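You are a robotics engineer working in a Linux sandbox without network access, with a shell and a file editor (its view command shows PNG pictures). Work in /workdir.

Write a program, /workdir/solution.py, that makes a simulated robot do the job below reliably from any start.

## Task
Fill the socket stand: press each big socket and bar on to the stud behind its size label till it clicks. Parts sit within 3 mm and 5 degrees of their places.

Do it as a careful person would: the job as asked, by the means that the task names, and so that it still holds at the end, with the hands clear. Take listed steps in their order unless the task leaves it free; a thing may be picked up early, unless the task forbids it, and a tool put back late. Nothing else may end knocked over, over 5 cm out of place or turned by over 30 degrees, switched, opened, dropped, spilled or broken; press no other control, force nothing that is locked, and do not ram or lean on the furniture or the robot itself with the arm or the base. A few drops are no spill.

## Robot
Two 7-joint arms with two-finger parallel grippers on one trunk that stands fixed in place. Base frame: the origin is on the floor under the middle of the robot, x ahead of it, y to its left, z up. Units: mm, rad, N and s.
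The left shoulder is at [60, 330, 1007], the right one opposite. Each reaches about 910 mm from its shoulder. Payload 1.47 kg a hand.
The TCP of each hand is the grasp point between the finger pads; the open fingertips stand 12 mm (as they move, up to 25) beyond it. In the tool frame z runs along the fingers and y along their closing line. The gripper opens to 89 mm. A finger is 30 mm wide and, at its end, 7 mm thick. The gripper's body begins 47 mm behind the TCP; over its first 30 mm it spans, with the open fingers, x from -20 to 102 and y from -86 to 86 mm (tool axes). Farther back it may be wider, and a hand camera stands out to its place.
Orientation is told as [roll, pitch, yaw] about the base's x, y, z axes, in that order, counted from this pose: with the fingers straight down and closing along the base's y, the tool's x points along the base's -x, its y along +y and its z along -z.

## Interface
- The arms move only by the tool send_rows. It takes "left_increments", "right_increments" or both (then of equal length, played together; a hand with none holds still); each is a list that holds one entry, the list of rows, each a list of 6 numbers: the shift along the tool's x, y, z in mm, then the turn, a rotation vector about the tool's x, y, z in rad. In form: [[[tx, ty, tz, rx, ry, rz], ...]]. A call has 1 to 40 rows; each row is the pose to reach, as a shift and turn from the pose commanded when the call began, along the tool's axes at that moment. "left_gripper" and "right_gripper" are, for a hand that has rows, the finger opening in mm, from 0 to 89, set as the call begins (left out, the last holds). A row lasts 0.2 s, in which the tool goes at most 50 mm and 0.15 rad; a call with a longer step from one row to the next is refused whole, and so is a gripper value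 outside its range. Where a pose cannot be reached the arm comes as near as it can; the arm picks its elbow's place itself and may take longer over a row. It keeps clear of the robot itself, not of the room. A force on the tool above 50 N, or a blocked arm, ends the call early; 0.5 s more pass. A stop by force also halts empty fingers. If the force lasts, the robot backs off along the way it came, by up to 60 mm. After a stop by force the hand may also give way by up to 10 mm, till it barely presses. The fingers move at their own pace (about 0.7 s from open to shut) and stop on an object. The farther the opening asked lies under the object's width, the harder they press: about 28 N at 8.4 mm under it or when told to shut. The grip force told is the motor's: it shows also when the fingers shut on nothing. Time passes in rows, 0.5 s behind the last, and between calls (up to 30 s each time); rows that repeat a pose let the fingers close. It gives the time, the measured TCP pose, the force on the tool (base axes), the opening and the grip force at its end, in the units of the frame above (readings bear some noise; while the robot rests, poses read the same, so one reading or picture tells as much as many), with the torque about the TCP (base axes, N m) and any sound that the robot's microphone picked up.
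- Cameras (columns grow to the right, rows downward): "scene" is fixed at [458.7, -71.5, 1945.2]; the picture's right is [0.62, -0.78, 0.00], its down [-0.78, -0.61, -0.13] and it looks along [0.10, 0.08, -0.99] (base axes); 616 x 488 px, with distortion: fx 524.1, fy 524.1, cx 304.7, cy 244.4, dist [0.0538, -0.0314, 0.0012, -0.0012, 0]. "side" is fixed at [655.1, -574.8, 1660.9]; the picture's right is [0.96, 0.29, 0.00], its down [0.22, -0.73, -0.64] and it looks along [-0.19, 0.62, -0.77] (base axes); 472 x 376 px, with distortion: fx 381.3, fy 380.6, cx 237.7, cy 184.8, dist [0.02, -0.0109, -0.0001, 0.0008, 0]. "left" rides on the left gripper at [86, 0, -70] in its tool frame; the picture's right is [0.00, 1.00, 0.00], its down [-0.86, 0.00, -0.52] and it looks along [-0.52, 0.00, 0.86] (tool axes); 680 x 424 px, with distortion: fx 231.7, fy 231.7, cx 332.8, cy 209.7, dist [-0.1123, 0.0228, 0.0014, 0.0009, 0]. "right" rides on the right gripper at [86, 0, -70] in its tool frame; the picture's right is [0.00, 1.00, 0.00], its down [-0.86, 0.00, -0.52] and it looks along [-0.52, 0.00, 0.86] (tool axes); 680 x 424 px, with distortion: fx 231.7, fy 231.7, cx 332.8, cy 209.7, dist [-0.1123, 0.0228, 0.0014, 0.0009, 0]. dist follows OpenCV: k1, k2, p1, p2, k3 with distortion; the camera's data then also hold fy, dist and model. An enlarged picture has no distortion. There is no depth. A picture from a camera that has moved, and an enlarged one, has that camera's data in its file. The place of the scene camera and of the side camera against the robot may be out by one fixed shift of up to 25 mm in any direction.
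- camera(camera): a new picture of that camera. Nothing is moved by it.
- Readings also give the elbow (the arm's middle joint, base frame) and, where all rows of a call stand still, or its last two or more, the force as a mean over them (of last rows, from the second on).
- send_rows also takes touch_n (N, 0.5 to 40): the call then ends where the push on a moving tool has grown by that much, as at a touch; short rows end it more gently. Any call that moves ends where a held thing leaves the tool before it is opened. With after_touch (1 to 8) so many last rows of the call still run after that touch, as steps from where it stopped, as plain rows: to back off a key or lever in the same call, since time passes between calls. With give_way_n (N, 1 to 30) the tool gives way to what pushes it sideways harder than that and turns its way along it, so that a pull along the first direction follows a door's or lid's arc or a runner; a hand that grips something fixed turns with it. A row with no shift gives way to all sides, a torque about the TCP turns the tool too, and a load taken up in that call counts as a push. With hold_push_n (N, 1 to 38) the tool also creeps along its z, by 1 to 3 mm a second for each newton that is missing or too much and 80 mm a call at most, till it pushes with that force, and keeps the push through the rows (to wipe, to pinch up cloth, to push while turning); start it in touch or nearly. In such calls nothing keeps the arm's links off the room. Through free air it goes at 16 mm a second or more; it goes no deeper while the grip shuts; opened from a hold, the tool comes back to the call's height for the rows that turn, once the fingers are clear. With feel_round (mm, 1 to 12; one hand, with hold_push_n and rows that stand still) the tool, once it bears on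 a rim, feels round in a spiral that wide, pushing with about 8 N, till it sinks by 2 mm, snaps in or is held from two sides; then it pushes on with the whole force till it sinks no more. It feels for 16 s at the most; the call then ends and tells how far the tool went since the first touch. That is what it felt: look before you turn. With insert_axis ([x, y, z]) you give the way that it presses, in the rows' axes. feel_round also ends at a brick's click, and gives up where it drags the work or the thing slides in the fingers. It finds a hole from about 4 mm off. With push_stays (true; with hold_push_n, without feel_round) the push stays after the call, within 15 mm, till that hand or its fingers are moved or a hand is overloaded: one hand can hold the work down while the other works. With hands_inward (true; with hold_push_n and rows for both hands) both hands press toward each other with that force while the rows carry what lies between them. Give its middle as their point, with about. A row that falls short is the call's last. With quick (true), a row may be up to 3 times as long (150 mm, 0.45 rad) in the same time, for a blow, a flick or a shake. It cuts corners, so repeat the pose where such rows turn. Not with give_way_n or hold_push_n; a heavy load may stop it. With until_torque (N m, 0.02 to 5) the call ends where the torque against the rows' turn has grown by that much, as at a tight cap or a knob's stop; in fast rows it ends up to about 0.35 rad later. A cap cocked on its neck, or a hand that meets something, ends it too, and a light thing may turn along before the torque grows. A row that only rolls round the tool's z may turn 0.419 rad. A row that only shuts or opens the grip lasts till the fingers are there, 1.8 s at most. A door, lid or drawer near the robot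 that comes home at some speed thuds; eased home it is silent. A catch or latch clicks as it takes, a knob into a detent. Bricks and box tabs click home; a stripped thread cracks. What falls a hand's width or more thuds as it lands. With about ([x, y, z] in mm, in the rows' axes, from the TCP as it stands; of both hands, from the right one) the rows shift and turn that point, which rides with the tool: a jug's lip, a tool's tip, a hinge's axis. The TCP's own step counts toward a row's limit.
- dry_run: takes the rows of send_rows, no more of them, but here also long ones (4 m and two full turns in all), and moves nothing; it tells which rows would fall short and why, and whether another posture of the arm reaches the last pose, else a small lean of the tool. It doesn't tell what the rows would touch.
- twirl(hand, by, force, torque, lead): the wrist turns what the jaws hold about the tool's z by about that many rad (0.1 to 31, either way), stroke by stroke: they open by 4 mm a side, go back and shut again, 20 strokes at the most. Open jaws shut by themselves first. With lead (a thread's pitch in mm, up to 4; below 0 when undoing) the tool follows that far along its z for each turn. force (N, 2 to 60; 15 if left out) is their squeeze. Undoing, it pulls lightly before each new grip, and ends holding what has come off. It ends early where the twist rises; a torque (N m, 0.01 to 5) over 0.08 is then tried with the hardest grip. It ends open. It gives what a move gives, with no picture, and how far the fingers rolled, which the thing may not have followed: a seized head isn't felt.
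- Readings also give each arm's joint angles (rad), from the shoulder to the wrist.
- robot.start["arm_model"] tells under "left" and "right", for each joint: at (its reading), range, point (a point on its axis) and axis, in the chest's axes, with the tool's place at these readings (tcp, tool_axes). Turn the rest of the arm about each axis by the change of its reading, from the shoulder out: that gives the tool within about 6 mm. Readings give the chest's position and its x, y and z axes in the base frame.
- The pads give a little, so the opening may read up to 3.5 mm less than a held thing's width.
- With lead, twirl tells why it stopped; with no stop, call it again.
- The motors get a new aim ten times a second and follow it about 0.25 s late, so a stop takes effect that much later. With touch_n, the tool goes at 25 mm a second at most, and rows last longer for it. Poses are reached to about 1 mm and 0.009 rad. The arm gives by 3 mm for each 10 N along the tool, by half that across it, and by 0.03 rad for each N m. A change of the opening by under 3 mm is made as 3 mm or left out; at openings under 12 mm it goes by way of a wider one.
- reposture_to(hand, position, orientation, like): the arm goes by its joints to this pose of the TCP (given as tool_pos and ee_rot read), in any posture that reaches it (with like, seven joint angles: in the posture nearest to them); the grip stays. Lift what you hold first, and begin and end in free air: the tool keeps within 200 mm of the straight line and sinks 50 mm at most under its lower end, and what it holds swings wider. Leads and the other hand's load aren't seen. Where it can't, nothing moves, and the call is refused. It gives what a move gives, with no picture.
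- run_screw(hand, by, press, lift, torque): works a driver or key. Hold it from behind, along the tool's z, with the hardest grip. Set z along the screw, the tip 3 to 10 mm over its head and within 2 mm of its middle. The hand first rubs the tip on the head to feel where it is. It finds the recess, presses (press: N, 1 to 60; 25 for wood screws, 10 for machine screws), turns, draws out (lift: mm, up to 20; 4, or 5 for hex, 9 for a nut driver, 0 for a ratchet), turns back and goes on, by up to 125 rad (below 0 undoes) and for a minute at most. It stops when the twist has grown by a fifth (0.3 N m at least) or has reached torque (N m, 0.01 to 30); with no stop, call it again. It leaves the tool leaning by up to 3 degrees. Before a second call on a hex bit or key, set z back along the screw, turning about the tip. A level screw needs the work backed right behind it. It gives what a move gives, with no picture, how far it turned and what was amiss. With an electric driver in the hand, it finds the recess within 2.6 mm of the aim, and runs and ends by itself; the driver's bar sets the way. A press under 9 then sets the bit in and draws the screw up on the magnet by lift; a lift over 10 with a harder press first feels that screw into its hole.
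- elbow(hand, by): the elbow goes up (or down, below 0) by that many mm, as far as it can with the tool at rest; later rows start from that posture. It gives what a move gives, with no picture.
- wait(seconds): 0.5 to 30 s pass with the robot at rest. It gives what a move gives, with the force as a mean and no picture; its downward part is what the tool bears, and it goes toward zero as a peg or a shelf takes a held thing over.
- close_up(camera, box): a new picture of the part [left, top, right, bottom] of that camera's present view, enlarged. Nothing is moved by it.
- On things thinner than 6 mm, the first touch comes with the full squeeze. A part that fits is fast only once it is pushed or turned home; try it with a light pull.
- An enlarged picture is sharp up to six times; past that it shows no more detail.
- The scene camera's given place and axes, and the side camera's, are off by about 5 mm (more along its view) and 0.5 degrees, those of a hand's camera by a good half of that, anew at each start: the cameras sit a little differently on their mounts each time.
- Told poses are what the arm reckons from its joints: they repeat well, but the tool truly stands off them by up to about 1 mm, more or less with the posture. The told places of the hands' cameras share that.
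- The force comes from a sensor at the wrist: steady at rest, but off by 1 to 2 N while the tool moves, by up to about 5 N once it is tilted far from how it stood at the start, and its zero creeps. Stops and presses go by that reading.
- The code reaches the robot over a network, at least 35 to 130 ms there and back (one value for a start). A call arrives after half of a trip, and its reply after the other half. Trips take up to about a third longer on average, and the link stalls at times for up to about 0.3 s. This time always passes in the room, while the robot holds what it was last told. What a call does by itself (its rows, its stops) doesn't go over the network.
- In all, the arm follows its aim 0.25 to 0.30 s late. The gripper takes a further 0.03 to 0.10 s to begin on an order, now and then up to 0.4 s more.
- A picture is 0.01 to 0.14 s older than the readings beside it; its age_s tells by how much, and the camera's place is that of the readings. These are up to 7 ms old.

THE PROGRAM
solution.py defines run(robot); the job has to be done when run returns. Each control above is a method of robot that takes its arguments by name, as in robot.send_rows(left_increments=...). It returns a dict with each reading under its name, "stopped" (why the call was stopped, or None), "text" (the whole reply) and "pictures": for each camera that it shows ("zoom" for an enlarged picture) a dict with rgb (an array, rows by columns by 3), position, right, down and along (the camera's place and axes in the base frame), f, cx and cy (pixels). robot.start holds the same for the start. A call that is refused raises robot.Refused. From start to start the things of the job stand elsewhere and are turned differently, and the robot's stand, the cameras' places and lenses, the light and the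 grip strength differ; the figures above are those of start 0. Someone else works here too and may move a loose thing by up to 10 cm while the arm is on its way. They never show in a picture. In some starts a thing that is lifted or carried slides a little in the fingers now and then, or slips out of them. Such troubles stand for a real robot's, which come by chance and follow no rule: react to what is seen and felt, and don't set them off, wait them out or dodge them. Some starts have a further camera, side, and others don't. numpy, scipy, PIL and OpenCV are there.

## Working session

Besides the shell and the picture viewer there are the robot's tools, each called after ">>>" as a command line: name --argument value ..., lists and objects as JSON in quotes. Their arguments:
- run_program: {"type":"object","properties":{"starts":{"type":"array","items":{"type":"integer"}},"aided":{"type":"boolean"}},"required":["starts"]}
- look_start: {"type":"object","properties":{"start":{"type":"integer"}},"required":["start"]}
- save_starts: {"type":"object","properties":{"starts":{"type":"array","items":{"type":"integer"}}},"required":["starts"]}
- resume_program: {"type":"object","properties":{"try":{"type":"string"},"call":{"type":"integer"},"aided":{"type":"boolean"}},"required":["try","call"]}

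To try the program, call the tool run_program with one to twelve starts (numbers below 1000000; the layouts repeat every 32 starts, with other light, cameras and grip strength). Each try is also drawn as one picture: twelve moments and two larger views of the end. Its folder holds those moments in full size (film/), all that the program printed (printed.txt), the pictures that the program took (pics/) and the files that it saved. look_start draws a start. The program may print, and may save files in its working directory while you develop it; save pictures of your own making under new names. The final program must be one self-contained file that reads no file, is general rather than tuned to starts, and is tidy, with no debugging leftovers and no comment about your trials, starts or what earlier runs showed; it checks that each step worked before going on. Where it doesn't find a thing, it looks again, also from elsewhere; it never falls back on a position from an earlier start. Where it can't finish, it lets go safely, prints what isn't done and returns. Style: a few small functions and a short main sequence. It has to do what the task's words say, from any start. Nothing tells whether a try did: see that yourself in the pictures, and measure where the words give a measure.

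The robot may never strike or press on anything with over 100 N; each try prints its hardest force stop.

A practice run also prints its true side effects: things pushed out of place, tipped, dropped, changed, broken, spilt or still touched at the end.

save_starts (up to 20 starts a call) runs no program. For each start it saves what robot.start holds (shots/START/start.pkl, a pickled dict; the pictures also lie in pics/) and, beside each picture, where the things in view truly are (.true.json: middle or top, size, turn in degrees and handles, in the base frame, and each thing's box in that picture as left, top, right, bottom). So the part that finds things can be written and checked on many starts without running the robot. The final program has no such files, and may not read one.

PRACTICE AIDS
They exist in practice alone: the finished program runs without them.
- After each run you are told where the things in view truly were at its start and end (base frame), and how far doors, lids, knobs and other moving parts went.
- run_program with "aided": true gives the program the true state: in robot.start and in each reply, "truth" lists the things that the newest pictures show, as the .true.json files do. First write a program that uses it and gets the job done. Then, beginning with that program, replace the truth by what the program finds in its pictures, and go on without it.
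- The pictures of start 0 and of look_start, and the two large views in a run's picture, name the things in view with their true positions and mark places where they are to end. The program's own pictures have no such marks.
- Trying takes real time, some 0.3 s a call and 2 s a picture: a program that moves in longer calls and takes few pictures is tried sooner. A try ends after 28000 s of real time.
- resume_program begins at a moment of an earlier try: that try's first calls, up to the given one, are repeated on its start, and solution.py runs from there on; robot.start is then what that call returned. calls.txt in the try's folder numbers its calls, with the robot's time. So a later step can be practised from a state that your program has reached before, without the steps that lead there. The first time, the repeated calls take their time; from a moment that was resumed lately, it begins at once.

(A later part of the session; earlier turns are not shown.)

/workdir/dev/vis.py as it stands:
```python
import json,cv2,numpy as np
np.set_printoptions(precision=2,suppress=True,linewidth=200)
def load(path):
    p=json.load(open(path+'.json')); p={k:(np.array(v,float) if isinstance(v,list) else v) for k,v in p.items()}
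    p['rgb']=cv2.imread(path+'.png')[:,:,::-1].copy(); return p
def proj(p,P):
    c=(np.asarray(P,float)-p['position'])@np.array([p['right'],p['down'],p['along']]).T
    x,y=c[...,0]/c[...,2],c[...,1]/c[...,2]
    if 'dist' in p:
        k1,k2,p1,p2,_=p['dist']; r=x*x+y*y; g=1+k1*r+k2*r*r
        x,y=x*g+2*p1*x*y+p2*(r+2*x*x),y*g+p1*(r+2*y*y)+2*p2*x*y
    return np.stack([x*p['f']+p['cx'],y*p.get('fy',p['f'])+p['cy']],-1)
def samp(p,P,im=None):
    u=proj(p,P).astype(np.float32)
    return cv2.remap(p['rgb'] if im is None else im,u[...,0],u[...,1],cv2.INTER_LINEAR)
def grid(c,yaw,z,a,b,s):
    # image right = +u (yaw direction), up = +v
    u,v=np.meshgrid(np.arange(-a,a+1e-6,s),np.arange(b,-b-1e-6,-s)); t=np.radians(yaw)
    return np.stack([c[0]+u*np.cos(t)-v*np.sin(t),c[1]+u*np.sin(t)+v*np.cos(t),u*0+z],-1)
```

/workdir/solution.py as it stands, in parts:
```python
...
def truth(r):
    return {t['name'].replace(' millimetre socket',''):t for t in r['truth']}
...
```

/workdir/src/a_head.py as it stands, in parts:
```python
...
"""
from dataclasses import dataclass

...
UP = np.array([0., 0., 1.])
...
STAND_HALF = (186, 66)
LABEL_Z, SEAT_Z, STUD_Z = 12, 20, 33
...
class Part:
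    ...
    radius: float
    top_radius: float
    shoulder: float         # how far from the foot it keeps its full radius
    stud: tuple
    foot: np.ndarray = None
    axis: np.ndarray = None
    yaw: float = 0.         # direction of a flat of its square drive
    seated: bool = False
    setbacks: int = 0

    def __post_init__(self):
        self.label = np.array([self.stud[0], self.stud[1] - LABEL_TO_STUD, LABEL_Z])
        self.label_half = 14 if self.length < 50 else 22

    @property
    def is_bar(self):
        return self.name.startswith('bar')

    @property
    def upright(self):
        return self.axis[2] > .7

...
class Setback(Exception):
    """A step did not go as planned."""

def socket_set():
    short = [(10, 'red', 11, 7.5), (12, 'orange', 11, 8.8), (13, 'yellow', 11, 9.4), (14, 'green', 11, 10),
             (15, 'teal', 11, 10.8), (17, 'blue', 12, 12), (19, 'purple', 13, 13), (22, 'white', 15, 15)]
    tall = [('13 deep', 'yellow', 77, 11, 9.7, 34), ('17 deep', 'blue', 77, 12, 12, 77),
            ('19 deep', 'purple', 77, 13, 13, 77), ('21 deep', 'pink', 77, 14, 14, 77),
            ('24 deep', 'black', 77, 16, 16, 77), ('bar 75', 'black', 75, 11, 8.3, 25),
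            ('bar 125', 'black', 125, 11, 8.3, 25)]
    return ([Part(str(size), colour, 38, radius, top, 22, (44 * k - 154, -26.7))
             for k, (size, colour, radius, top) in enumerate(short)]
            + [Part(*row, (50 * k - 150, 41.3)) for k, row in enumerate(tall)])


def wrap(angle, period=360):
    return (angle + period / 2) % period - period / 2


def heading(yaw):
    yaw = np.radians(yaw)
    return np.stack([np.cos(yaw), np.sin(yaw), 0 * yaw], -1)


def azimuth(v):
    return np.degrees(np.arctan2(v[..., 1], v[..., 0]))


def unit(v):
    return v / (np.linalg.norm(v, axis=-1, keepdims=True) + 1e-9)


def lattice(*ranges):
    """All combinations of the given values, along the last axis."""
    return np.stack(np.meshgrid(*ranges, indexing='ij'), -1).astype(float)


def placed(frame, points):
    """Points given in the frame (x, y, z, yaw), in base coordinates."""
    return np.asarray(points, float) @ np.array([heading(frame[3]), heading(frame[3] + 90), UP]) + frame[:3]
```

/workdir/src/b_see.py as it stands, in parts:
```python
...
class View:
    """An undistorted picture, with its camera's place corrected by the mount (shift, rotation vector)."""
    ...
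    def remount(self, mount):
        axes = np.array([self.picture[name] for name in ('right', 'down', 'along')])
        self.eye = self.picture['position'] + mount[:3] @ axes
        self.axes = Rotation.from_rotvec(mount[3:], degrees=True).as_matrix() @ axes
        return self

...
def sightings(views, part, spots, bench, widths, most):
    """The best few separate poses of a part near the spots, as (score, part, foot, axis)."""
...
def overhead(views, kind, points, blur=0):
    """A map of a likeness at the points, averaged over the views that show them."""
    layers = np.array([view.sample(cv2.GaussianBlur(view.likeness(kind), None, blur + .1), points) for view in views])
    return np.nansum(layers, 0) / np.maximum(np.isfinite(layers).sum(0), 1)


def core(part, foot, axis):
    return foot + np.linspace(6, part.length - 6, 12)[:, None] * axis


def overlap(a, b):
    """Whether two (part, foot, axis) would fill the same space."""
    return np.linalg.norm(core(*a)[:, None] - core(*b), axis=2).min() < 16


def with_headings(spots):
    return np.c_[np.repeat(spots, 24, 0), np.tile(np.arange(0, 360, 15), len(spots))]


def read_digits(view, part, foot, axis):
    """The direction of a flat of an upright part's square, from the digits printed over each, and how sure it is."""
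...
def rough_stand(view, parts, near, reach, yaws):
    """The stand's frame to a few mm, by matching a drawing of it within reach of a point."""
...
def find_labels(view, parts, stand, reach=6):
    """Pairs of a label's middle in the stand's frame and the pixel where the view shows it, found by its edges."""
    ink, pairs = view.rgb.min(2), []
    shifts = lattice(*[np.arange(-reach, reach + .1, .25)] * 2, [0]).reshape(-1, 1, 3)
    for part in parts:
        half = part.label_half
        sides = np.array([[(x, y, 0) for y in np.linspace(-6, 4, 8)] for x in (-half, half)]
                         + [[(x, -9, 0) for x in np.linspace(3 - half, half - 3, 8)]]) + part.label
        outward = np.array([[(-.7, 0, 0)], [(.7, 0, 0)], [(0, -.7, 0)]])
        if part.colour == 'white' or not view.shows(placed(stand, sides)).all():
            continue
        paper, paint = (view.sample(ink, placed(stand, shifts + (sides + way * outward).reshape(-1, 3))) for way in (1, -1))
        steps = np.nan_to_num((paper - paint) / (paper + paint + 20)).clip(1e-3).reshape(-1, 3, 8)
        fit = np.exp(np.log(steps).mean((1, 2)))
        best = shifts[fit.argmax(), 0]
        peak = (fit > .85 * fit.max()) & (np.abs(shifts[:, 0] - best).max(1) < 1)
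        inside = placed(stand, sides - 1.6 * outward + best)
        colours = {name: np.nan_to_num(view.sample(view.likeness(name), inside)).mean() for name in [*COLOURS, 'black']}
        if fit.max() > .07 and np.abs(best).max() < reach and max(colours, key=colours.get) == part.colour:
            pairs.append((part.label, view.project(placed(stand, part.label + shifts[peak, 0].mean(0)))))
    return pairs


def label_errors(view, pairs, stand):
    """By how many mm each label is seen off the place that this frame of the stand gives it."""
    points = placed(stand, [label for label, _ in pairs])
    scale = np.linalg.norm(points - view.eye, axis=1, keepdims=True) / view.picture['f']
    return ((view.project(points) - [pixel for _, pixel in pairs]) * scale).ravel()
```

View /workdir/tmp/a.png

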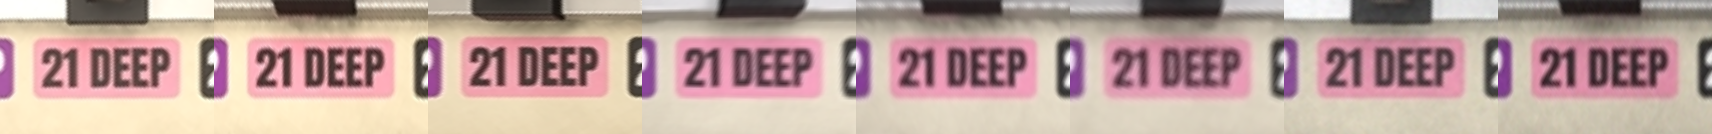

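```bash
cd /workdir; sed -i "s/if part.colour == 'white' or not view.shows/if part.colour in ('white', 'pink') or not view.shows/" src/b_see.py
cat > src/c_arm.py <<'E'

# ---------------------------------------------------------------- the arm

CAMERA_AT = np.array([86., 0., -70.])
CAMERA_AXES = np.array([[0, 1, 0], [-.8554, 0, -.518], [-.518, 0, .8554]])


def tool_axes(poses):
    """The tool's x, y and z as the columns of a matrix, for each pose."""
    poses = np.asarray(poses, float)
    angles = np.stack([-poses[..., 4], poses[..., 3]], -1)
    return Rotation.from_euler('yz', angles, degrees=True).as_matrix() * (1, -1, -1)


def raised(poses, by):
    return poses + np.array([0, 0, by, 0, 0])


def eye_poses(eyes, yaws, pitch):
    """The hand's poses that put its camera at the given places."""
    poses = np.c_[eyes, yaws, np.broadcast_to(pitch, len(eyes))]
    poses[:, :3] -= tool_axes(poses) @ CAMERA_AT
    return poses


class Arm:
    def __init__(self, robot, side):
        self.robot, self.side, self.reading = robot, side, robot.start
        sign = 1 if side == 'left' else -1
        self.shoulder = np.array([60., 330 * sign, 1007])
        self.rest = np.array([360., 480 * sign, 1180, 0, 0])
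        self.lens = robot.start['pictures'][side]
        self.mount = np.zeros(6)    # the camera's error, found by calibration
        self.stand = None           # the stand's frame as this arm sees it
        self.gap, self.clicked = 89, False
        tcp = np.array(self.reading[side + '_tool_pos'])
        self.pose = np.r_[tcp, self.bearing(tcp) + sign * np.degrees(self.reading[side + '_joint angles'][6]), 0]
        self.pose = self.measured()

    def bearing(self, points):
        return azimuth(points[..., :2] - self.shoulder[:2])

    def unwound(self, poses):
        """The same poses, each with the yaw that lies within the wrist's range."""
        poses, bearing = np.array(poses, float), self.bearing(poses)
        poses[..., 3] = bearing + wrap(poses[..., 3] - bearing)
        return poses

    def wrist(self, poses):
        """Where the forearm ends: 247 mm behind the TCP and 76 mm to the shoulder's side."""
        along = tool_axes(poses)[..., 2]
        flange = poses[..., :3] - 247 * along
        back = self.shoulder - flange
        return flange + 76 * unit(back - (back * along).sum(-1, keepdims=True) * along)

    def strain(self, poses):
        """How awkward each pose is for the arm; infinite beyond its reach."""
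        span = np.linalg.norm(self.wrist(poses) - self.shoulder, axis=-1)
        twist = np.abs(poses[..., 3] - self.bearing(poses))
        cost = (twist / 110) ** 2 + (np.maximum(span - 590, 0) / 35) ** 2 + (np.maximum(330 - span, 0) / 50) ** 2
        return np.where((span < 643) & (twist < 150), cost, np.inf)

    def measured(self):
        axes = Rotation.from_euler('xyz', self.reading[self.side + '_ee_rot']).as_matrix() * (-1, 1, -1)
        yaw = self.pose[3] + wrap(azimuth(axes[:, 1]) + 90 - self.pose[3])
        return np.r_[self.reading[self.side + '_tool_pos'], yaw, np.degrees(np.arctan2(axes[2, 0], -axes[2, 2]))]

    def force(self):
        return np.array(self.reading[self.side + '_contact_force'])

    def opening(self):
        return self.reading[self.side + '_finger_gap']

    def call(self, name, **arguments):
        reply = getattr(self.robot, name)(**arguments)
        self.clicked |= bool(re.search('snap|click', str(reply.get('heard'))))
        return reply

    def rows(self, poses):
        axes = tool_axes(self.pose)
        turns = Rotation.from_matrix(axes.T @ tool_axes(poses)).as_rotvec()
        return {self.side + '_increments': [np.c_[(poses[:, :3] - self.pose[:3]) @ axes, turns].tolist()]}

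    def steps(self, goals, stride, turn):
        poses = [self.pose]
        for goal in np.atleast_2d(goals):
            way = goal - poses[-1]
            count = int(max(np.linalg.norm(way[:3]) / stride, np.hypot(*way[3:]) / turn)) + 1
            poses.extend(np.linspace(poses[-1], goal, count + 1)[1:])
        return np.array(poses[1:])

    def reaches(self, goals):
        poses = self.steps(goals, 400, 80)
        return 'every row is in reach' in self.call('dry_run', **self.rows(poses))['text']

    def move(self, goals, stride=45, gap=None, **options):
        """Goes straight through the poses, stride mm a row; gives the reason if it was stopped on the way."""
        if gap is not None:
            self.gap = options[self.side + '_gripper'] = float(np.clip(gap, 0, 89))
        poses = self.steps(goals, stride, 8)
        for first in range(0, len(poses), 20):
            rows = poses[first:first + 20]
            self.reading = self.call('send_rows', **self.rows(rows), **options)
            self.pose = rows[-1]
            stopped = self.reading['stopped'] or ('out of reach' if 'short' in self.reading['text'] else None)
            if stopped or 'hold_push_n' in options:
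                self.pose = self.measured()
                return stopped
        return None

    def go(self, goals, **options):
        stopped = self.move(goals, **options)
        if stopped:
            raise Setback(f'the {self.side} arm was stopped: {stopped}')

    def set_gap(self, gap):
        return self.move(self.pose, gap=gap)

    def look(self, point, zoom):
        """An enlarged picture round a point."""
        pose, lens = self.measured(), self.lens
        ray = CAMERA_AXES @ ((point - pose[:3]) @ tool_axes(pose) - CAMERA_AT)
        matrix = np.array([[lens['f'], 0, lens['cx']], [0, lens['f'], lens['cy']], [0, 0, 1]])
        pixel = cv2.projectPoints(ray[None], np.zeros(3), np.zeros(3), matrix, np.array(lens['dist'], float))[0].ravel()
        size = np.array(lens['rgb'].shape[1::-1])
        half = size / 2 / zoom
        pixel = np.clip(pixel, half, size - half)
        box = np.r_[pixel - half, pixel + half].round().astype(int).tolist()
        return View(self.call('close_up', camera=self.side, box=box)['pictures']['zoom'], self.mount)


@dataclass
class Grip:
    """How a part sits in a hand that is at yaw 0 and at this pitch."""
    foot: np.ndarray    # from the TCP
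    axis: np.ndarray
    turn: float         # the part's yaw less the hand's
    pitch: float

    @classmethod
    def of(cls, part, pose):
        back = Rotation.from_euler('z', -pose[3], degrees=True)
        return cls(back.apply(part.foot - pose[:3]), back.apply(part.axis), part.yaw - pose[3], pose[4])

    def righted(self):
        """The same grip, told at the pitch that makes the part stand upright."""
        lean = np.degrees(np.arctan2(self.axis[0], self.axis[2]))
        foot = Rotation.from_euler('y', -lean, degrees=True).apply(self.foot)
        return Grip(foot, UP, self.turn, self.pitch + lean)

    def poses(self, feet, yaws):
        """The hand's poses that bring the part's foot to the given places."""
        yaws = np.asarray(yaws, float)
        offsets = self.foot[0] * heading(yaws) + self.foot[1] * heading(yaws + 90) + self.foot[2] * UP
        return np.c_[feet - offsets, yaws, np.full(len(yaws), self.pitch)]

    def points(self, part):
        """Points on the part, in the tool's axes."""
        ring = np.array([[0, 0, 0], [1, 0, 0], [-1, 0, 0], [0, 1, 0], [0, -1, 0], [0, 0, -1]]) * part.radius
        line = self.foot + np.linspace(0, part.length, 6)[:, None] * self.axis
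        points = (line[:, None] + ring[:5 if self.axis[2] > .7 else 6]).reshape(-1, 3)
        return points @ tool_axes([0, 0, 0, 0, self.pitch])


# ---------------------------------------------------------------- keeping clear

def hand_points(gap):
    """Points on the fingers, their links, the gripper's body and the camera, in the tool's axes."""
    inner = gap / 2
    link = np.linspace((inner + 15, -22), (59 + gap / 3, -48), 5)
    finger = np.vstack([lattice([-15, 0, 15], [inner, inner + 7], [25, 10, -5, -17]).reshape(-1, 3),
                        lattice([-9, 0, 9], [inner + 15], [14, -4]).reshape(-1, 3),
                        *(np.c_[np.full(5, x), link] for x in (-8, 8))])
    body = [lattice([-20, 0, 20], np.linspace(-55, 55, 8), [-47]), lattice([-30, 30], np.linspace(-55, 55, 8), [-80, -115]),
            lattice(np.linspace(40, 102, 5), [-16, 0, 16], [-66]), lattice([118], [-16, 0, 16], [-88])]
    return np.vstack([finger, finger * (1, -1, 1), *(points.reshape(-1, 3) for points in body)])


CORNER = np.array([200, -800])      # of all maps of the bench, which have 1 mm a cell
MAP_SIZE = (800, 1600)


def look_up(chart, points):
    cells = np.clip((points[..., :2] - CORNER).round().astype(int), 0, np.array(MAP_SIZE) - 1)
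    return chart[cells[..., 0], cells[..., 1]]


def disc(radius):
    return cv2.getStructuringElement(cv2.MORPH_ELLIPSE, (2 * radius + 1,) * 2)


class Terrain:
    """Heights of all that is on the bench, grown by several margins."""
    MARGINS = (1, 3, 5, 8, 12)
    COSTS = np.array([np.inf, 12, 4, 1.5, .5, 0])

    def __init__(self, heights, bench):
        self.bench, self.heights = bench, heights
        self.layers = [np.where(layer > 0, layer + margin, 0) for margin in self.MARGINS
                       for layer in [cv2.dilate(heights, disc(margin))]]
        self.wide = cv2.dilate(heights, np.ones((101, 101)))

    def overlaps(self, arm, poses, points, layer):
        """By how much the hand or the wrist would have to rise at each pose to clear a layer."""
        axes = tool_axes(poses)
        hand = poses[:, None, :3] + points @ axes.transpose(0, 2, 1)
        wrist = arm.wrist(poses)
        links = np.stack([poses[:, :3] - 150 * axes[..., 2], poses[:, :3] - 220 * axes[..., 2], wrist,
                          *(wrist + out * unit(arm.shoulder + 200 * UP - wrist) for out in (80, 160))], 1)
        return [self.bench + np.maximum((look_up(chart, hand) - hand[..., 2]).max(1),
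                                        (look_up(self.wide, links) + 55 - links[..., 2]).max(1)) for chart in layer]

    def crowding(self, arm, poses, points):
        """How close things are to the hand at each pose, as a cost; infinite where it would touch."""
        return self.COSTS[(np.array(self.overlaps(arm, poses, points, self.layers)) < -.5).sum(0)]

    def route(self, arm, start, goal, points):
        """Poses that go up, over all things on the way, and down to the goal."""
        way = np.linspace(start, goal, 80)
        level = (way[:, 2] + self.overlaps(arm, way, points, self.layers[-1:])[0]).max() + 8
        return np.array([raised(start, max(level - start[2], 0)), raised(goal, max(level - goal[2], 0)), goal])

    def hides(self, eyes, point):
        """Whether something stands between the point and each of the eyes."""
        rays = point + np.linspace(0, 1, 100)[:, None, None] * (eyes - point)
        return (look_up(self.layers[3], rays) + self.bench > rays[..., 2]).any(0)

E
sed -i 's/^from dataclasses import dataclass/import re\nfrom dataclasses import dataclass/' src/a_head.py
python3 - <<'E'
import pickle,glob
print(open('/workdir/runs/011_start2/calls.txt').read()[:300])
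E
grep -rh "short" runs/00[3-9]*/printed.txt runs/010*/printed.txt | grep -v "millimetre\|half-inch" | sort | uniq | cut -c1-330 | head -12
```

```text
1 4.6 s send_rows
2 5.8 s send_rows
3 10.4 s send_rows
4 11.6 s send_rows
5 15.2 s send_rows
6 15.2 s close_up
7 19.2 s send_rows
8 19.3 s close_up
9 23.9 s send_rows
10 25.3 s send_rows
11 25.3 s close_up
12 28.7 s send_rows
13 28.8 s close_up
14 30.6 s send_rows
15 30.6 s close_up
16 32.6 s send_r
    z=L.zoom(L.pose()[0]-[0,0,30],3); print(truth(z)['short nineteen'])
```

```bash
cd /workdir; python3 - <<'E'
s=open('src/c_arm.py').read()
s=s.replace('''            stopped = self.reading['stopped'] or ('out of reach' if 'short' in self.reading['text'] else None)
''','''            short = np.linalg.norm(self.measured()[:3] - self.pose[:3]) > 5 + np.linalg.norm(self.force())
            stopped = self.reading['stopped'] or ('out of reach' if short else None)
''')
open('src/c_arm.py','w').write(s)
E
cat > src/d_job.py <<'E'

# ---------------------------------------------------------------- knowing where things are

class Cell:
    """The two arms and what is known of the bench, the stand and the parts."""

    def __init__(self, robot):
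        self.robot, self.parts = robot, socket_set()
        self.arms = [Arm(robot, 'left'), Arm(robot, 'right')]
        self.bench = 900.       # a first guess; measured at the stand
        self.clutter = np.zeros(MAP_SIZE, np.uint8)
        self.bare = np.zeros(MAP_SIZE, np.uint8)

    def waiting(self):
        return [part for part in self.parts if not part.seated]

    def stud(self, arm, part):
        return placed(arm.stand, [*part.stud, SEAT_Z])

    def terrain(self, arm, without=None):
        heights = self.clutter.copy()
        columns = [(self.stud(arm, part), 8, STUD_Z) for part in self.parts if part is not without]
        columns += [(self.stud(arm, part), part.radius, SEAT_Z + part.length) for part in self.parts if part.seated]
        for part in self.waiting():
            if part.foot is not None and part is not without:
                columns += [(point, part.radius, point[2] - self.bench + (6 if part.upright else part.radius))
                            for point in core(part, part.foot, part.axis)]
        outline = placed(arm.stand, np.array([[1, 1, 0], [1, -1, 0], [-1, -1, 0], [-1, 1, 0]]) * (*STAND_HALF, 0))
        cv2.fillConvexPoly(heights, np.int32(outline[:, :2] - CORNER)[:, ::-1].copy(), SEAT_Z)
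        for point, radius, height in sorted(columns, key=lambda column: column[2]):
            cv2.circle(heights, np.int32((point[:2] - CORNER).round())[::-1].tolist(), round(radius), round(height), -1)
        return Terrain(heights, self.bench)

    def travel(self, arm, goal, gap=None):
        """Takes an empty hand to a pose, over all that stands in the way."""
        arm.go(self.terrain(arm).route(arm, arm.pose, goal, hand_points(gap or arm.gap))[:1])
        arm.go(self.terrain(arm).route(arm, arm.pose, goal, hand_points(gap or arm.gap)), gap=gap)

    def make_room(self, arm=None):
        """Parks every other arm."""
        for other in self.arms:
            if other is not arm and np.abs(other.pose - other.rest).max() > 5:
                other.go([raised(other.pose, max(self.bench + 190 - other.pose[2], 0)), other.rest])


def calibrate(cell, arm, near):
    """Finds the stand and the error of the hand's camera together, from the labels seen from four sides."""
    cell.make_room(arm)
    bearing, views, pairs = arm.bearing(near), [], []
    for turn, pitch, back in ((-90, 0, 170), (0, 25, 40), (0, 45, 170), (90, 0, 170)):
        arm.go(np.r_[near[:3] - back * heading(bearing) + 175 * UP, bearing + turn, pitch], gap=89)
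        views.append(arm.look(near[:3] - 30 * heading(bearing), 1.6))
        _, near = rough_stand(views[-1], cell.parts, near, 45, near[3] + np.arange(-6, 7))
        pairs.append(find_labels(views[-1], cell.parts, near))
    if min(map(len, pairs)) < 3:
        raise Setback("the stand's labels are not seen")

    def errors(x):
        return np.concatenate([x[:3] / 10, x[3:6]] + [label_errors(view.remount(x[:6]), found, x[6:])
                                                     for view, found in zip(views, pairs)])

    fit = least_squares(errors, np.r_[arm.mount, near], loss='soft_l1', f_scale=.3)
    if np.percentile(np.abs(fit.fun), 85) > 1:
        raise Setback('the views of the stand do not agree')
    arm.mount, arm.stand = fit.x[:6], fit.x[6:]


def find_stand(cell):
    """Finds the stand from above, or failing that with a hand's camera, and then exactly with each hand."""
    cell.make_room()
    middle = np.array([580, 0, cell.bench])
    for arm in [None, *cell.arms]:
        if arm is None:
            view = View(cell.robot.camera(camera='scene')['pictures']['scene'])
        else:
            cell.make_room(arm)
            arm.go(eye_poses([middle + (-60, arm.shoulder[1] / 3, 420)], [0], 35), gap=89)
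            view = arm.look(middle, 1)
        fit, near = rough_stand(view, cell.parts, middle, 300, range(0, 360, 4))
        if fit > .4:
            break
    else:
        raise Setback('the stand is not seen')
    for arm in cell.arms:
        calibrate(cell, arm, near)
    cell.bench = np.mean([arm.stand[2] for arm in cell.arms])


def sweep(cell):
    """Pictures of the whole bench within reach, each place from several sides."""
    views = []
    for arm in cell.arms[::-1]:
        cell.make_room(arm)
        arm.go(raised(arm.pose, max(cell.bench + 190 - arm.pose[2], 0)))
        for x, pitch, across in ((450, 16, (1, 3, 5)), (700, 28, (5, 3, 1)), (580, 20, (1, 3, 5))):
            for y in across:
                pose = eye_poses([(x, y * 90 * np.sign(arm.shoulder[1]), cell.bench + 340)], [0], pitch)[0]
                arm.go(pose, gap=89)
                views.append(arm.look(pose[:3] + tool_axes(pose) @ (38, 0, 227), 1.7))
    return views


def survey(cell, views):
    """Maps the bench, and finds every part that is not yet on its stud."""
    grid = lattice(*(corner + np.arange(1.5, size, 4) for corner, size in zip(CORNER, MAP_SIZE)), [cell.bench])[:, :, 0]
    stand = cell.arms[0].stand
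    on_stand = (np.abs((grid - stand[:3]) @ heading(stand[3] + np.array([0, 90])).T) < np.array(STAND_HALF) + 6).all(-1)
    bare = overhead(views, 'bench', grid)
    top = cv2.fillConvexPoly(np.zeros(bare.shape, np.uint8), cv2.convexHull(cv2.findNonZero(
        cv2.erode(np.uint8(bare > .8), disc(10)))), 1)
    top = cv2.dilate(top, disc(10)) > 0

    def spots(kind, height, most):
        like = cv2.blur(overhead(views, kind, grid + height * UP, 1.5), (3, 3))
        like = (like - cv2.blur(like, (13, 13))) * (top & ~on_stand)
        return grid[like > max(.05, np.sort(like, None)[-most])][:, :2]

    tops, found, taken = {length: spots('metal', length, 1500) for length in (38, 75, 77, 125)}, [], []
    for part in cell.waiting():
        part.foot = None
        for tries in (tops[part.length], with_headings(spots(part.colour, 1.7 * part.radius, 500))):
            found += sightings(views, part, tries, cell.bench, (2, 2, 1.5, 1.5, 1.5), 3)
    for score, *sighting in sorted(found, key=lambda f: -f[0] * (.7 if f[1].colour == 'white' else 1)):
        part = sighting[0]
        if score > .2 and part.foot is None and not any(overlap(sighting, other) for other in taken):
            _, part.foot, part.axis = sighting
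            taken.append(sighting)
    things = cv2.erode(np.uint8(top), disc(2)) & ~on_stand & (overhead(views, 'bench', grid + 15 * UP) < .3)
    for sighting in taken:
        things &= np.linalg.norm(grid[..., None, :2] - core(*sighting)[:, :2], axis=-1).min(-1) > 30
    things = cv2.dilate(cv2.erode(things, disc(4)), disc(8))
    cell.clutter = 60 * things.repeat(4, 0).repeat(4, 1)
    cell.bare = np.uint8(top & ~on_stand & (bare > .4) | np.any(
        [np.linalg.norm(grid[..., None, :2] - core(*s)[:, :2], axis=-1).min(-1) < 25 for s in taken] + [top & False], 0) & top
                         ).repeat(4, 0).repeat(4, 1)


def around(part, reach, step):
    """Spots near a part's present place, in the form that `resting` takes."""
    spots = lattice(*[np.arange(-reach, reach + 1, step)] * 2).reshape(-1, 2) + (part.foot + 13 * part.axis)[:2]
    return spots if part.upright else with_headings(spots)


def inspect(cell, part):
    """Takes a close look at a part: is it there, is it that part, and how is its square turned?"""
    arm = min(cell.arms, key=lambda arm: np.linalg.norm(arm.shoulder - part.foot))
    cell.make_room(arm)
    turns = np.arange(0, 360, 20)
    eyes = part.foot + (160 if part.upright else 60) * heading(turns) + 285 * UP
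    poses = eye_poses(eyes, arm.bearing(eyes), 30 - 15 * np.cos(np.radians(turns - arm.bearing(eyes))))
    costs = arm.strain(poses) + np.linalg.norm(poses[:, :3] - arm.pose[:3], axis=1) / 300
    terrain = cell.terrain(arm, part)
    costs += sum(5 * terrain.hides(eyes, part.foot + 8 * UP + part.radius * heading(turns + side)) for side in (-50, 0, 50))
    for pose in poses[np.argsort(costs)[:1]].tolist() + poses[np.argsort(costs)[3:4]].tolist():
        cell.travel(arm, np.array(pose), 89)
        view = arm.look(part.foot + part.axis * part.length / 2, 3.2 if part.length > 100 else 4)
        found = [seen for other in cell.waiting()
                 for seen in sightings([view], other, around(part, 12, 3), cell.bench, (2, 1.5, 1, .8, .7, .7), 1)]
        score, other, foot, axis = max(found, key=lambda f: f[0] * (1.2 if f[1] is part else 1), default=(0,) * 4)
        if score < .25:
            continue
        yaw, sure = read_digits(view, other, foot, axis) if axis[2] > .7 else (0, 1)
        if sure > .7:
            part.foot, part.axis = other.foot, other.axis
            other.foot, other.axis, other.yaw = foot, axis, yaw
            return other
    part.foot = None
    raise Setback(f'{part.name} is not where it was')


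# ---------------------------------------------------------------- planning

OPEN_BY = 12        # the fingers stand this much wider than a part on their way down to it
LET_GO_BY = 6
HOVER = 45


def grip_height(part):
    """How far above its foot an upright part is held: with its rim level with the TCP."""
    return part.length - (12 if part.is_bar else 0) + 1


def upright_grasps(part):
    turns = lattice(np.arange(0, 360, 5), (0, 10, 20, 30, -10, -20)).reshape(-1, 2)
    return np.c_[np.tile(part.foot + grip_height(part) * UP, (len(turns), 1)), turns]


def lying_grasps(part, bench, turn, pitches, along):
    """Grasps of a lying part with the pads' lowest corner just off the bench; turn is 0 or 180 from its heading."""
    pitches = np.array(pitches, float)
    low = 25 * np.cos(np.radians(pitches)) + 15 * np.abs(np.sin(np.radians(pitches)))
    middle = np.tile((part.foot + along * part.axis)[:2], (len(low), 1))
    return np.c_[middle, bench + 2.5 + low, np.full(len(low), azimuth(part.axis) + turn), pitches]


def righting_grasps(part, bench):
    """The two grasps from which a quarter turn of pitch stands a lying part on its foot."""
    along = max(32, part.length / 2 + 7)
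    return np.vstack([lying_grasps(part, bench, 0, [-30], along), lying_grasps(part, bench, 180, [60], along)])


def rate(arm, terrain, poses, points):
    """The cost of each pose for coming down on it from above."""
    costs = np.maximum(arm.strain(poses), arm.strain(raised(poses, HOVER)))
    fine = np.isfinite(costs)
    if fine.any():
        costs[fine] += terrain.crowding(arm, poses[fine], points)
    return costs


def stud_poses(cell, arm, part, grip):
    """The four poses that hold the part home on its stud."""
    return arm.unwound(grip.poses(cell.stud(arm, part), arm.stand[3] - grip.turn + np.arange(0, 360, 90)))


def bench_pose(cell, arm, terrain, part, grip):
    """The best pose for setting a held part down where its next step is easy, and its cost."""
    spots = lattice(np.arange(380, 760, 20), np.arange(-600, 601, 20), [cell.bench]).reshape(-1, 3)
    room = look_up(cv2.distanceTransform(np.uint8(terrain.heights == 0), cv2.DIST_L2, 3), spots)
    firm = look_up(cv2.distanceTransform(cell.bare, cv2.DIST_L2, 3), spots)
    lying = grip.axis[2] < .7
    taker = arm if lying else min(cell.arms, key=lambda arm: np.linalg.norm(arm.shoulder - cell.stud(arm, part)))
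    far = np.linalg.norm(spots - taker.shoulder, axis=1)
    costs = (np.maximum(far - 520, 0) / 40 + np.maximum(80 - room, 0) / 8 + np.maximum(80 - firm, 0) / 15
             + np.linalg.norm(spots - part.foot, axis=1) / 300 + np.where(np.minimum(room, firm) < 30, np.inf, 0))
    best = np.argsort(costs)[:120]
    yaws = np.tile(np.arange(0, 360, 20), len(best))
    spots, costs = spots[best].repeat(18, 0), costs[best].repeat(18)
    if lying:
        axes = heading(yaws + azimuth(grip.axis))
        spots = spots + part.radius * UP - part.length / 2 * axes
        after = np.array([righting_grasps(replace(part, foot=foot, axis=axis), cell.bench)[0] for foot, axis in zip(spots, axes)])
        costs += rate(arm, terrain, arm.unwound(after), hand_points(2 * part.radius + OPEN_BY))
    poses = arm.unwound(grip.poses(spots, yaws))
    costs += rate(arm, terrain, poses, hand_points(2 * part.radius + OPEN_BY))
    return poses[costs.argmin()], costs.min()


def options(cell, arm, terrain, part):
    """Ways for an arm to take a part one step on, as (cost, arm, grasp, pose on the stud or None, stands it up)."""
    wide, narrow = (hand_points(2 * part.radius + by) for by in (OPEN_BY, LET_GO_BY))
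    if not part.upright:
        righting = arm.unwound(righting_grasps(part, cell.bench))
        moving = arm.unwound(np.vstack([lying_grasps(part, cell.bench, turn, [pitch], part.length / 2.3 + way * 20 * np.tan(np.radians(pitch)))
                                        for turn, way in ((0, -1), (180, 1)) for pitch in (-15, 0, 15, 30)]))
        return ([(cost, arm, pose, None, True) for cost, pose in zip(rate(arm, terrain, righting, wide), righting)]
                + [(cost + 7 + abs(pose[4]) / 30, arm, pose, None, False) for cost, pose in zip(rate(arm, terrain, moving, wide), moving)])
    grasps = arm.unwound(upright_grasps(part))
    costs = rate(arm, terrain, grasps, wide) + (grasps[:, 4] / 16) ** 2
    grasps, costs = grasps[np.isfinite(costs)], costs[np.isfinite(costs)]
    if not len(grasps):
        return []
    homes = np.vstack([stud_poses(cell, arm, part, Grip.of(part, pose)) for pose in grasps])
    whole = costs.repeat(4) + rate(arm, terrain, homes, narrow)
    return ([(cost, arm, pose, home, False) for cost, pose, home in zip(whole, grasps.repeat(4, 0), homes)]
            + [(cost + 10 + 3 * part.relays, arm, pose, None, False) for cost, pose in zip(costs, grasps)])


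def plan(cell, part, limit):
    """The cheapest way to take a part one step on: (arm, grasp, grip, last pose, whether that is on the stud)."""
    terrains = {arm: cell.terrain(arm, part) for arm in cell.arms}
    ways = [way for arm in cell.arms for way in options(cell, arm, terrains[arm], part) if way[0] < limit]
    for _ in range(10):
        if not ways:
            break
        _, arm, grasp, home, righting = min(ways, key=lambda way: way[0])
        grip = Grip.of(part, grasp).righted() if righting else Grip.of(part, grasp)
        goal, cost = (home, 0) if home is not None else bench_pose(cell, arm, terrains[arm], part, grip)
        if np.isfinite(cost):
            cell.make_room(arm)
            points = np.vstack([hand_points(2 * part.radius), grip.points(part)])
            if arm.reaches(np.vstack([raised(grasp, HOVER), grasp, terrains[arm].route(arm, grasp, goal, points)])):
                return arm, grasp, grip, goal, home is not None
        ways = [way for way in ways if way[1] is not arm or (way[3] is None) != (home is None)
                or np.abs(way[2] - grasp)[3:].max() > 8]
    raise Blocked(f'no clear way to take {part.name}')


# ---------------------------------------------------------------- handling

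def pick(cell, arm, part, grasp):
    """Checks from just above that the part is still there, and closes the fingers on it."""
    cell.travel(arm, raised(grasp, HOVER), 2 * part.radius + OPEN_BY)
    view = arm.look(part.foot + part.axis * part.length / 2, 2.5)
    seen = sightings([view], part, around(part, 6, 2), cell.bench, (1.5, 1, .8, .7, .7, .7), 1)
    if not seen or seen[0][0] < .2:
        part.foot = None
        raise Setback(f'{part.name} is gone')
    grasp = grasp + np.r_[seen[0][2] - part.foot, 0, 0] * (1, 1, 0, 0, 0)
    part.foot = seen[0][2]
    arm.go(raised(grasp, HOVER - 12))
    if arm.move(grasp, stride=5, touch_n=5) and arm.pose[2] > grasp[2] + 3:
        raise Setback(f'the fingers met something over {part.name}')
    arm.set_gap(0)
    if not 2 * part.top_radius - 4.5 < arm.opening() < 2 * part.radius + 2:
        raise Setback(f'the fingers did not close on {part.name}')


def carry(cell, arm, part, grip, goal):
    points = np.vstack([hand_points(2 * part.radius), grip.points(part)])
    arm.go(cell.terrain(arm, part).route(arm, arm.pose, goal, points), stride=25)


def let_go(arm, by):
    arm.set_gap(arm.opening() + by)
    arm.go(raised(arm.pose, HOVER))


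def set_down(cell, arm, part, grip, goal):
    carry(cell, arm, part, grip, raised(goal, 12))
    arm.move(raised(goal, -6), stride=2, touch_n=3)
    turn = Rotation.from_euler('z', goal[3], degrees=True)
    part.foot, part.axis = goal[:3] + turn.apply(grip.foot), turn.apply(grip.axis)
    let_go(arm, OPEN_BY)


def sight_stand(cell, arm, view):
    """Updates the stand's place from the labels in a view; gives whether enough of them are seen."""
    pairs, before = find_labels(view, cell.parts, arm.stand), arm.stand
    if len(pairs) < 2:
        return False
    fit = least_squares(lambda x: np.r_[label_errors(view, pairs, x), (x - before) * (.02, .02, 1, .3)], before,
                        loss='soft_l1', f_scale=.3)
    arm.stand = fit.x
    return np.median(np.abs(fit.fun)) < .7


def push_home(arm, home):
    """Presses down in small steps till the click, the full force or the depth at which the part must have slid."""
    arm.clicked = False
    while not arm.clicked and arm.force()[2] < 22 and arm.measured()[2] > home[2] - 7:
        if arm.move(raised(arm.pose, -3), stride=1.5):
            break
    arm.move(raised(arm.pose, arm.measured()[2] - arm.pose[2]))
    return arm.clicked


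def seat(cell, arm, part, grip, home):
    carry(cell, arm, part, grip, raised(home, 25))
    view = arm.look(cell.stud(arm, part) + 25 * UP, 1.7)
    if not sight_stand(cell, arm, view):
        raise Setback('the stand is not where it was')
    home = min(stud_poses(cell, arm, part, grip), key=lambda pose: abs(pose[3] - home[3]))
    arm.go(raised(home, 18))
    arm.move(home, stride=2, touch_n=3)
    part.seated = push_home(arm, home)
    let_go(arm, LET_GO_BY)
    if not part.seated:
        part.seated = True
        print('NO CLICK', part.name)


def advance(cell, part):
    """Takes a part one step on: on to its stud if it can be, else upright or to a better place."""
    part = inspect(cell, part)
    arm, grasp, grip, goal, on_stud = plan(cell, part, 12 + 8 * part.setbacks)
    pick(cell, arm, part, grasp)
    if on_stud:
        seat(cell, arm, part, grip, goal)
    else:
        part.relays += 1
        set_down(cell, arm, part, grip, goal)


def run(robot):
    cell = Cell(robot)
    find_stand(cell)
    survey(cell, sweep(cell))
    for _ in range(40):
        known = [part for part in cell.waiting() if part.foot is not None and part.setbacks < 4]
        if not known:
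            break
        part = min(known, key=lambda part: (part.setbacks, part.length // 50, not part.upright))
        try:
            advance(cell, part)
        except Blocked as trouble:
            print(trouble)
            part.setbacks += 1
        except Setback as trouble:
            print(trouble)
            part.setbacks += 1
            for arm in cell.arms:
                arm.set_gap(max(arm.opening() + LET_GO_BY, arm.gap))
            survey(cell, sweep(cell))
    cell.make_room()
    print('Not on their studs:', [part.name for part in cell.waiting()] or 'none')
E
python3 - <<'E'
s=open('/workdir/src/a_head.py').read()
s=s.replace("import dataclass","import dataclass, replace").replace("    setbacks: int = 0\n","    setbacks: int = 0\n    relays: int = 0\n")
s=s.replace('''def socket_set():''','''class Blocked(Exception):
    """A step cannot be planned as things stand."""


def socket_set():''')
open('/workdir/src/a_head.py','w').write(s)
s=open('/workdir/src/c_arm.py').read()
s=s.replace("rays = point + np.linspace(0, 1, 100)[:, None, None] * (eyes - point)","rays = point + np.linspace(0, 1, 100)[:, None, None] * (eyes - point)").replace("look_up(self.layers[3], rays)","look_up(self.layers[1], rays)")
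open('/workdir/src/c_arm.py','w').write(s)
E
cat > src/z_debug.py <<'E'


# ---- development logging
import pickle as _pk, time as _tm, traceback as _tb
np.set_printoptions(precision=1,suppress=True,linewidth=200)
_NAMES=['short ten','short twelve','short thirteen','short fourteen','short fifteen','short seventeen','short nineteen','short twenty-two','deep thirteen','deep seventeen','deep nineteen','deep twenty-one','deep twenty-four','short half-inch bar','long half-inch bar']
_SHORT=dict(zip(_NAMES,[p.name for p in socket_set()])); _SHORT['socket stand']='stand'
class _Spy:
    def __init__(s,r): s._r=r; s.start=r.start; s.Refused=r.Refused; s.n=0; s.pics=0; s.clock=0; s.truth={}; s.verbose=False; s.note(r.start); s.lowelbow=2000
    def note(s,rep):
        for t in rep.get('truth') or []:
            n=_SHORT.get(t['name'].replace(' millimetre socket',''),t['name']); o=s.truth.get(n)
            if o is not None and n!=getattr(s,'held',None) and np.linalg.norm(np.subtract(o['centre'],t['centre']))>4: print('   [truth] %s moved %s -> %s tilt %s (call %d)'%(n,o['centre'],t['centre'],t['tilt'],s.n))
            s.truth[n]=t
    def __getattr__(s,name):
        f=getattr(s._r,name)
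        def g(**kw):
            rep=f(**kw); s.n+=1; s.clock=rep.get('clock',s.clock); s.note(rep); s.last=rep
            if name in('close_up','camera'): s.pics+=1
            side='left' if 'left_increments' in kw else 'right'
            if name=='send_rows':
                s.lowelbow=min(s.lowelbow,rep[side+'_elbow'][2])
                if s.verbose or rep.get('heard') or (rep['stopped'] and 'touch_n' not in kw): print('      #%d'%s.n,np.array(rep[side+'_tool_pos']),'F',np.array(rep[side+'_contact_force']),'gap',rep[side+'_finger_gap'],str(rep['stopped'] or '')[:70],rep.get('heard') or '')
            elif rep.get('heard'): print('      #%d heard'%s.n,rep['heard'])
            if name=='dry_run' and 'every row is in reach' not in rep['text']: print('      dry:',rep['text'].strip()[:260].replace('\n',' '))
            return rep
        return g
_spy=None; _log=[]
def _wrap(name,before=None,after=None):
    f=globals().get(name)
    if f is None: return
    def g(*a,**k):
        if before: before(*a,**k)
        r=f(*a,**k)
        if after: after(r,*a,**k)
        return r
    globals()[name]=g
def _tr(part):
    t=_spy.truth.get(part.name)
    if t is None or part.foot is None: return ''
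    return 'err %s yaw %.1f tilt %s'%(part.foot+part.axis*part.length/2-t['centre'],wrap(part.yaw-t['yaw'],90),t['tilt'])
def _pack(v): 
    p={k:x for k,x in v.picture.items() if k!='rgb'}; p['jpg']=cv2.imencode('.png',v.picture['rgb'])[1]; return p
def _surveyed(r,cell,views):
    print('survey #%d t=%.0f:'%(_spy.n,_spy.clock),' '.join(p.name+('?' if p.foot is None else '' if p.upright else '(L)')+';' for p in cell.waiting()))
    for p in cell.waiting():
        t=_spy.truth.get(p.name)
        if t and p.foot is not None and np.linalg.norm(p.foot+p.axis*p.length/2-t['centre'])>5: print('   SURVEY BAD',p.name,_tr(p))
    _log.append(dict(kind='survey',views=[_pack(v) for v in views],mounts=[a.mount for a in cell.arms],stands=[a.stand for a in cell.arms],bench=cell.bench,truth=dict(_spy.truth),seated=[p.seated for p in cell.parts]))
    h=cell.terrain(cell.arms[0]).heights; cv2.imwrite('map%d.png'%_spy.n,np.dstack([np.clip(h*2.,0,255).astype(np.uint8)]*2+[cell.bare*60+h])[::-1,::-1])
_wrap('find_stand',after=lambda r,cell:print('stand',[a.stand for a in cell.arms],'mounts',[a.mount for a in cell.arms]))
_wrap('survey',after=_surveyed)
def _insp(cell,part): print('== %s #%d t=%.0f'%(part.name,_spy.n,_spy.clock)); _spy.held=part.name
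_wrap('inspect',before=_insp,after=lambda r,cell,part:print('   seen',r.name,r.foot,'' if r.upright else 'lying %.0f'%azimuth(r.axis),_tr(r)))
_wrap('plan',after=lambda r,*a:print('   plan',r[0].side,r[1],'->',r[3],'STUD' if r[4] else 'bench'))
_wrap('pick',after=lambda r,cell,arm,part,g:print('   picked #%d gap'%_spy.n,arm.opening(),_tr(part),'dz %.1f'%(arm.measured()[2]-g[2])))
def _ss(r,cell,arm,view):
    t=_spy.truth.get(_spy.held); m=arm.measured()
    print('   stand',r,arm.stand,'labels',len(find_labels(view,cell.parts,arm.stand)),'held',t and (np.array(t['centre'])-m[:3],t['tilt'],wrap(t['yaw']-arm.stand[3],90).round()))
    _log.append(dict(kind='hover',view=_pack(view),mount=arm.mount,stand=arm.stand,pose=m,part=_spy.held,truth=t,grip=_spy.grip))
_wrap('sight_stand',after=_ss)
_wrap('seat',before=lambda cell,arm,part,grip,home:setattr(_spy,'grip',dict(grip.__dict__)))
_wrap('push_home',before=lambda arm,home,*a:(print('   touch at %.1f F'%(arm.measured()[2]-home[2]),arm.force()),setattr(_spy,'verbose',True)),after=lambda *a:setattr(_spy,'verbose',False))
_wrap('let_go',before=lambda arm,by:print('   let go F',arm.force(),'z %.1f'%arm.measured()[2]))
_run=run
def run(robot):
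    global _spy
    _spy=_Spy(robot); t0=_tm.process_time()
    try: _run(_spy)
    except Exception: print(_tb.format_exc())
    print('END calls %d pics %d clock %.0f cpu %.0f low elbow %.0f'%(_spy.n,_spy.pics,_spy.clock,_tm.process_time()-t0,_spy.lowelbow))
    _pk.dump(_log,open('log.pkl','wb'))
E
cat > mk.sh <<'E'
#!/bin/sh
cd /workdir; cat src/a_head.py src/b_see.py src/c_arm.py src/d_job.py > solution.py
[ "$1" = final ] || cat src/z_debug.py $1 >> solution.py
python3 -m py_compile solution.py && wc -l solution.py
E
chmod +x mk.sh; ./mk.sh
cat > tmp/off.py <<'E'
import sys,pickle,time,types
sys.path.insert(0,'.')
exec(''.join(open('src/%s.py'%n).read() for n in ('a_head','b_see','c_arm','d_job')))
np.set_printoptions(precision=1,suppress=True,linewidth=200)
NAMES=['short ten','short twelve','short thirteen','short fourteen','short fifteen','short seventeen','short nineteen','short twenty-two','deep thirteen','deep seventeen','deep nineteen','deep twenty-one','deep twenty-four','short half-inch bar','long half-inch bar']
def unpack(p): return dict(p,rgb=cv2.imdecode(p['jpg'],1))
def mkcell():
    r=types.SimpleNamespace(start=pickle.load(open('shots/0/start.pkl','rb'))); c=Cell(r); c.make_room=lambda a=None:None
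    for a in c.arms: a.reaches=lambda g:True; a.pose=a.rest.copy()
    return c
if __name__=='__main__':
  for s in map(int,sys.argv[1:]):
    d=pickle.load(open('runs/011_start%d/data.pkl'%s,'rb')); c=mkcell()
    for a in c.arms: a.stand=d['stand_'+a.side]-[0,0,12,0]
    [p.update(rgb=p['rgb'][:int(p['cy']+.15*p['f'])]) for p in d['survey']]; t0=time.time()
    survey(c,[View(p,d['mount_'+p['side']]) for p in d['survey']]); print('survey',time.time()-t0,[p.name for p in c.parts if p.foot is None])
    t0=time.time(); h=c.terrain(c.arms[0]).heights; print('terrain',time.time()-t0); cv2.imwrite('tmp/a.png',np.dstack([np.clip(h*2.,0,255).astype(np.uint8)]*2+[c.bare*60+h])[::-1,::-1])
    for p,n in zip(c.parts,NAMES): p.yaw=d['truth'][n]['yaw']
    for _ in range(40):
        if not c.waiting(): break
        p=min(c.waiting(),key=lambda part:(part.setbacks,part.length//50,not part.upright)); t0=time.time()
        try: arm,g,grip,goal,on=plan(c,p,12+8*p.setbacks)
        except Blocked as e: print(e); p.setbacks+=1; continue
        print('%8s'%p.name,' ' if p.upright else 'L',arm.side,g,goal,on,'%.1fs'%(time.time()-t0))
        if on: p.seated=True
        else:
            turn=Rotation.from_euler('z',goal[3],degrees=True); p.foot,p.axis=goal[:3]+turn.apply(grip.foot),turn.apply(grip.axis); p.relays+=1; p.yaw=goal[3]+grip.turn
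E
python3 tmp/off.py 4
```

```text
1015 solution.py
survey 5.9406678676605225 []
terrain 0.024677038192749023
      10   left [662.  287.3 939.    5.    0. ] [529.  285.2 957.4  14.    0. ] True 0.1s
      12   left [482.9 425.2 939.   30.    0. ] [529.  241.2 957.4 -51.    0. ] True 0.1s
      13   left [ 514.  -178.4  939.   -40.    10. ] [529.  197.2 957.4 -54.   10. ] True 0.1s
      14   right [599.4 -97.4 939.   65.   10. ] [529.3 151.3 959.   61.1  10. ] True 0.1s
      15   left [ 493.1 -113.7  939.   -40.     0. ] [529.  109.2 957.4 -52.    0. ] True 0.2s
      17   right [ 569.7 -195.5  939.   -15.     0. ] [529.4  63.3 959.   73.1   0. ] True 0.1s
      19   left [513.  360.4 939.   45.    0. ] [529.1  21.2 957.4 -57.    0. ] True 0.1s
      22 L left [568.8 397.7 927.5  58.6   0. ] [521.2 557.9 927.5 -60.    0. ] False 0.2s
      22 L left [513.5 571.3 928.  -60.   60. ] [ 527.8 -144.4  932.  -160.   -30. ] False 0.1s
      22   right [ 540. -140.  939.    5.    0.] [529.6 -24.7 959.   68.7   0. ] True 0.1s
 13 deep   left [775.9 -10.1 978.  -20.   30. ] [597.  281.2 996.4  14.   30. ] True 0.1s
 19 deep   left [540.2 471.4 978.   10.    0. ] [597.  181.2 996.4  -9.    0. ] True 0.1s
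 21 deep   left [690.3 369.6 978.  -40.   10. ] [597.  131.2 996.4 -55.   10. ] True 0.1s
 24 deep   left [680.2 484.1 978.  -25.   10. ] [597.1  81.2 996.4 -59.   10. ] True 0.1s
 17 deep L left [642.2 417.7 927.5   2.2   0. ] [535.3 418.3 927.5  20.    0. ] False 0.2s
 17 deep L left [546.6 422.4 931.7  20.  -30. ] [550.2 403.  945.5  60.   60. ] False 0.1s
 17 deep   left [560. 420. 978.   5.   0.] [597.  231.2 996.4 -53.8   0. ] True 0.1s
  bar 75 L right [ 639.9 -184.4  931.7  119.8  -30. ] [504.2 386.7 944.5  40.   60. ] False 0.1s
  bar 75   left [520. 400. 964. -20.   0.] [597.1  31.2 982.4 -60.2   0. ] True 0.1s
 bar 125   right [ 696.8  -70.  1014.    25.    20. ] [ 597.6  -20.6 1034.    30.1   20. ] True 0.1s
```

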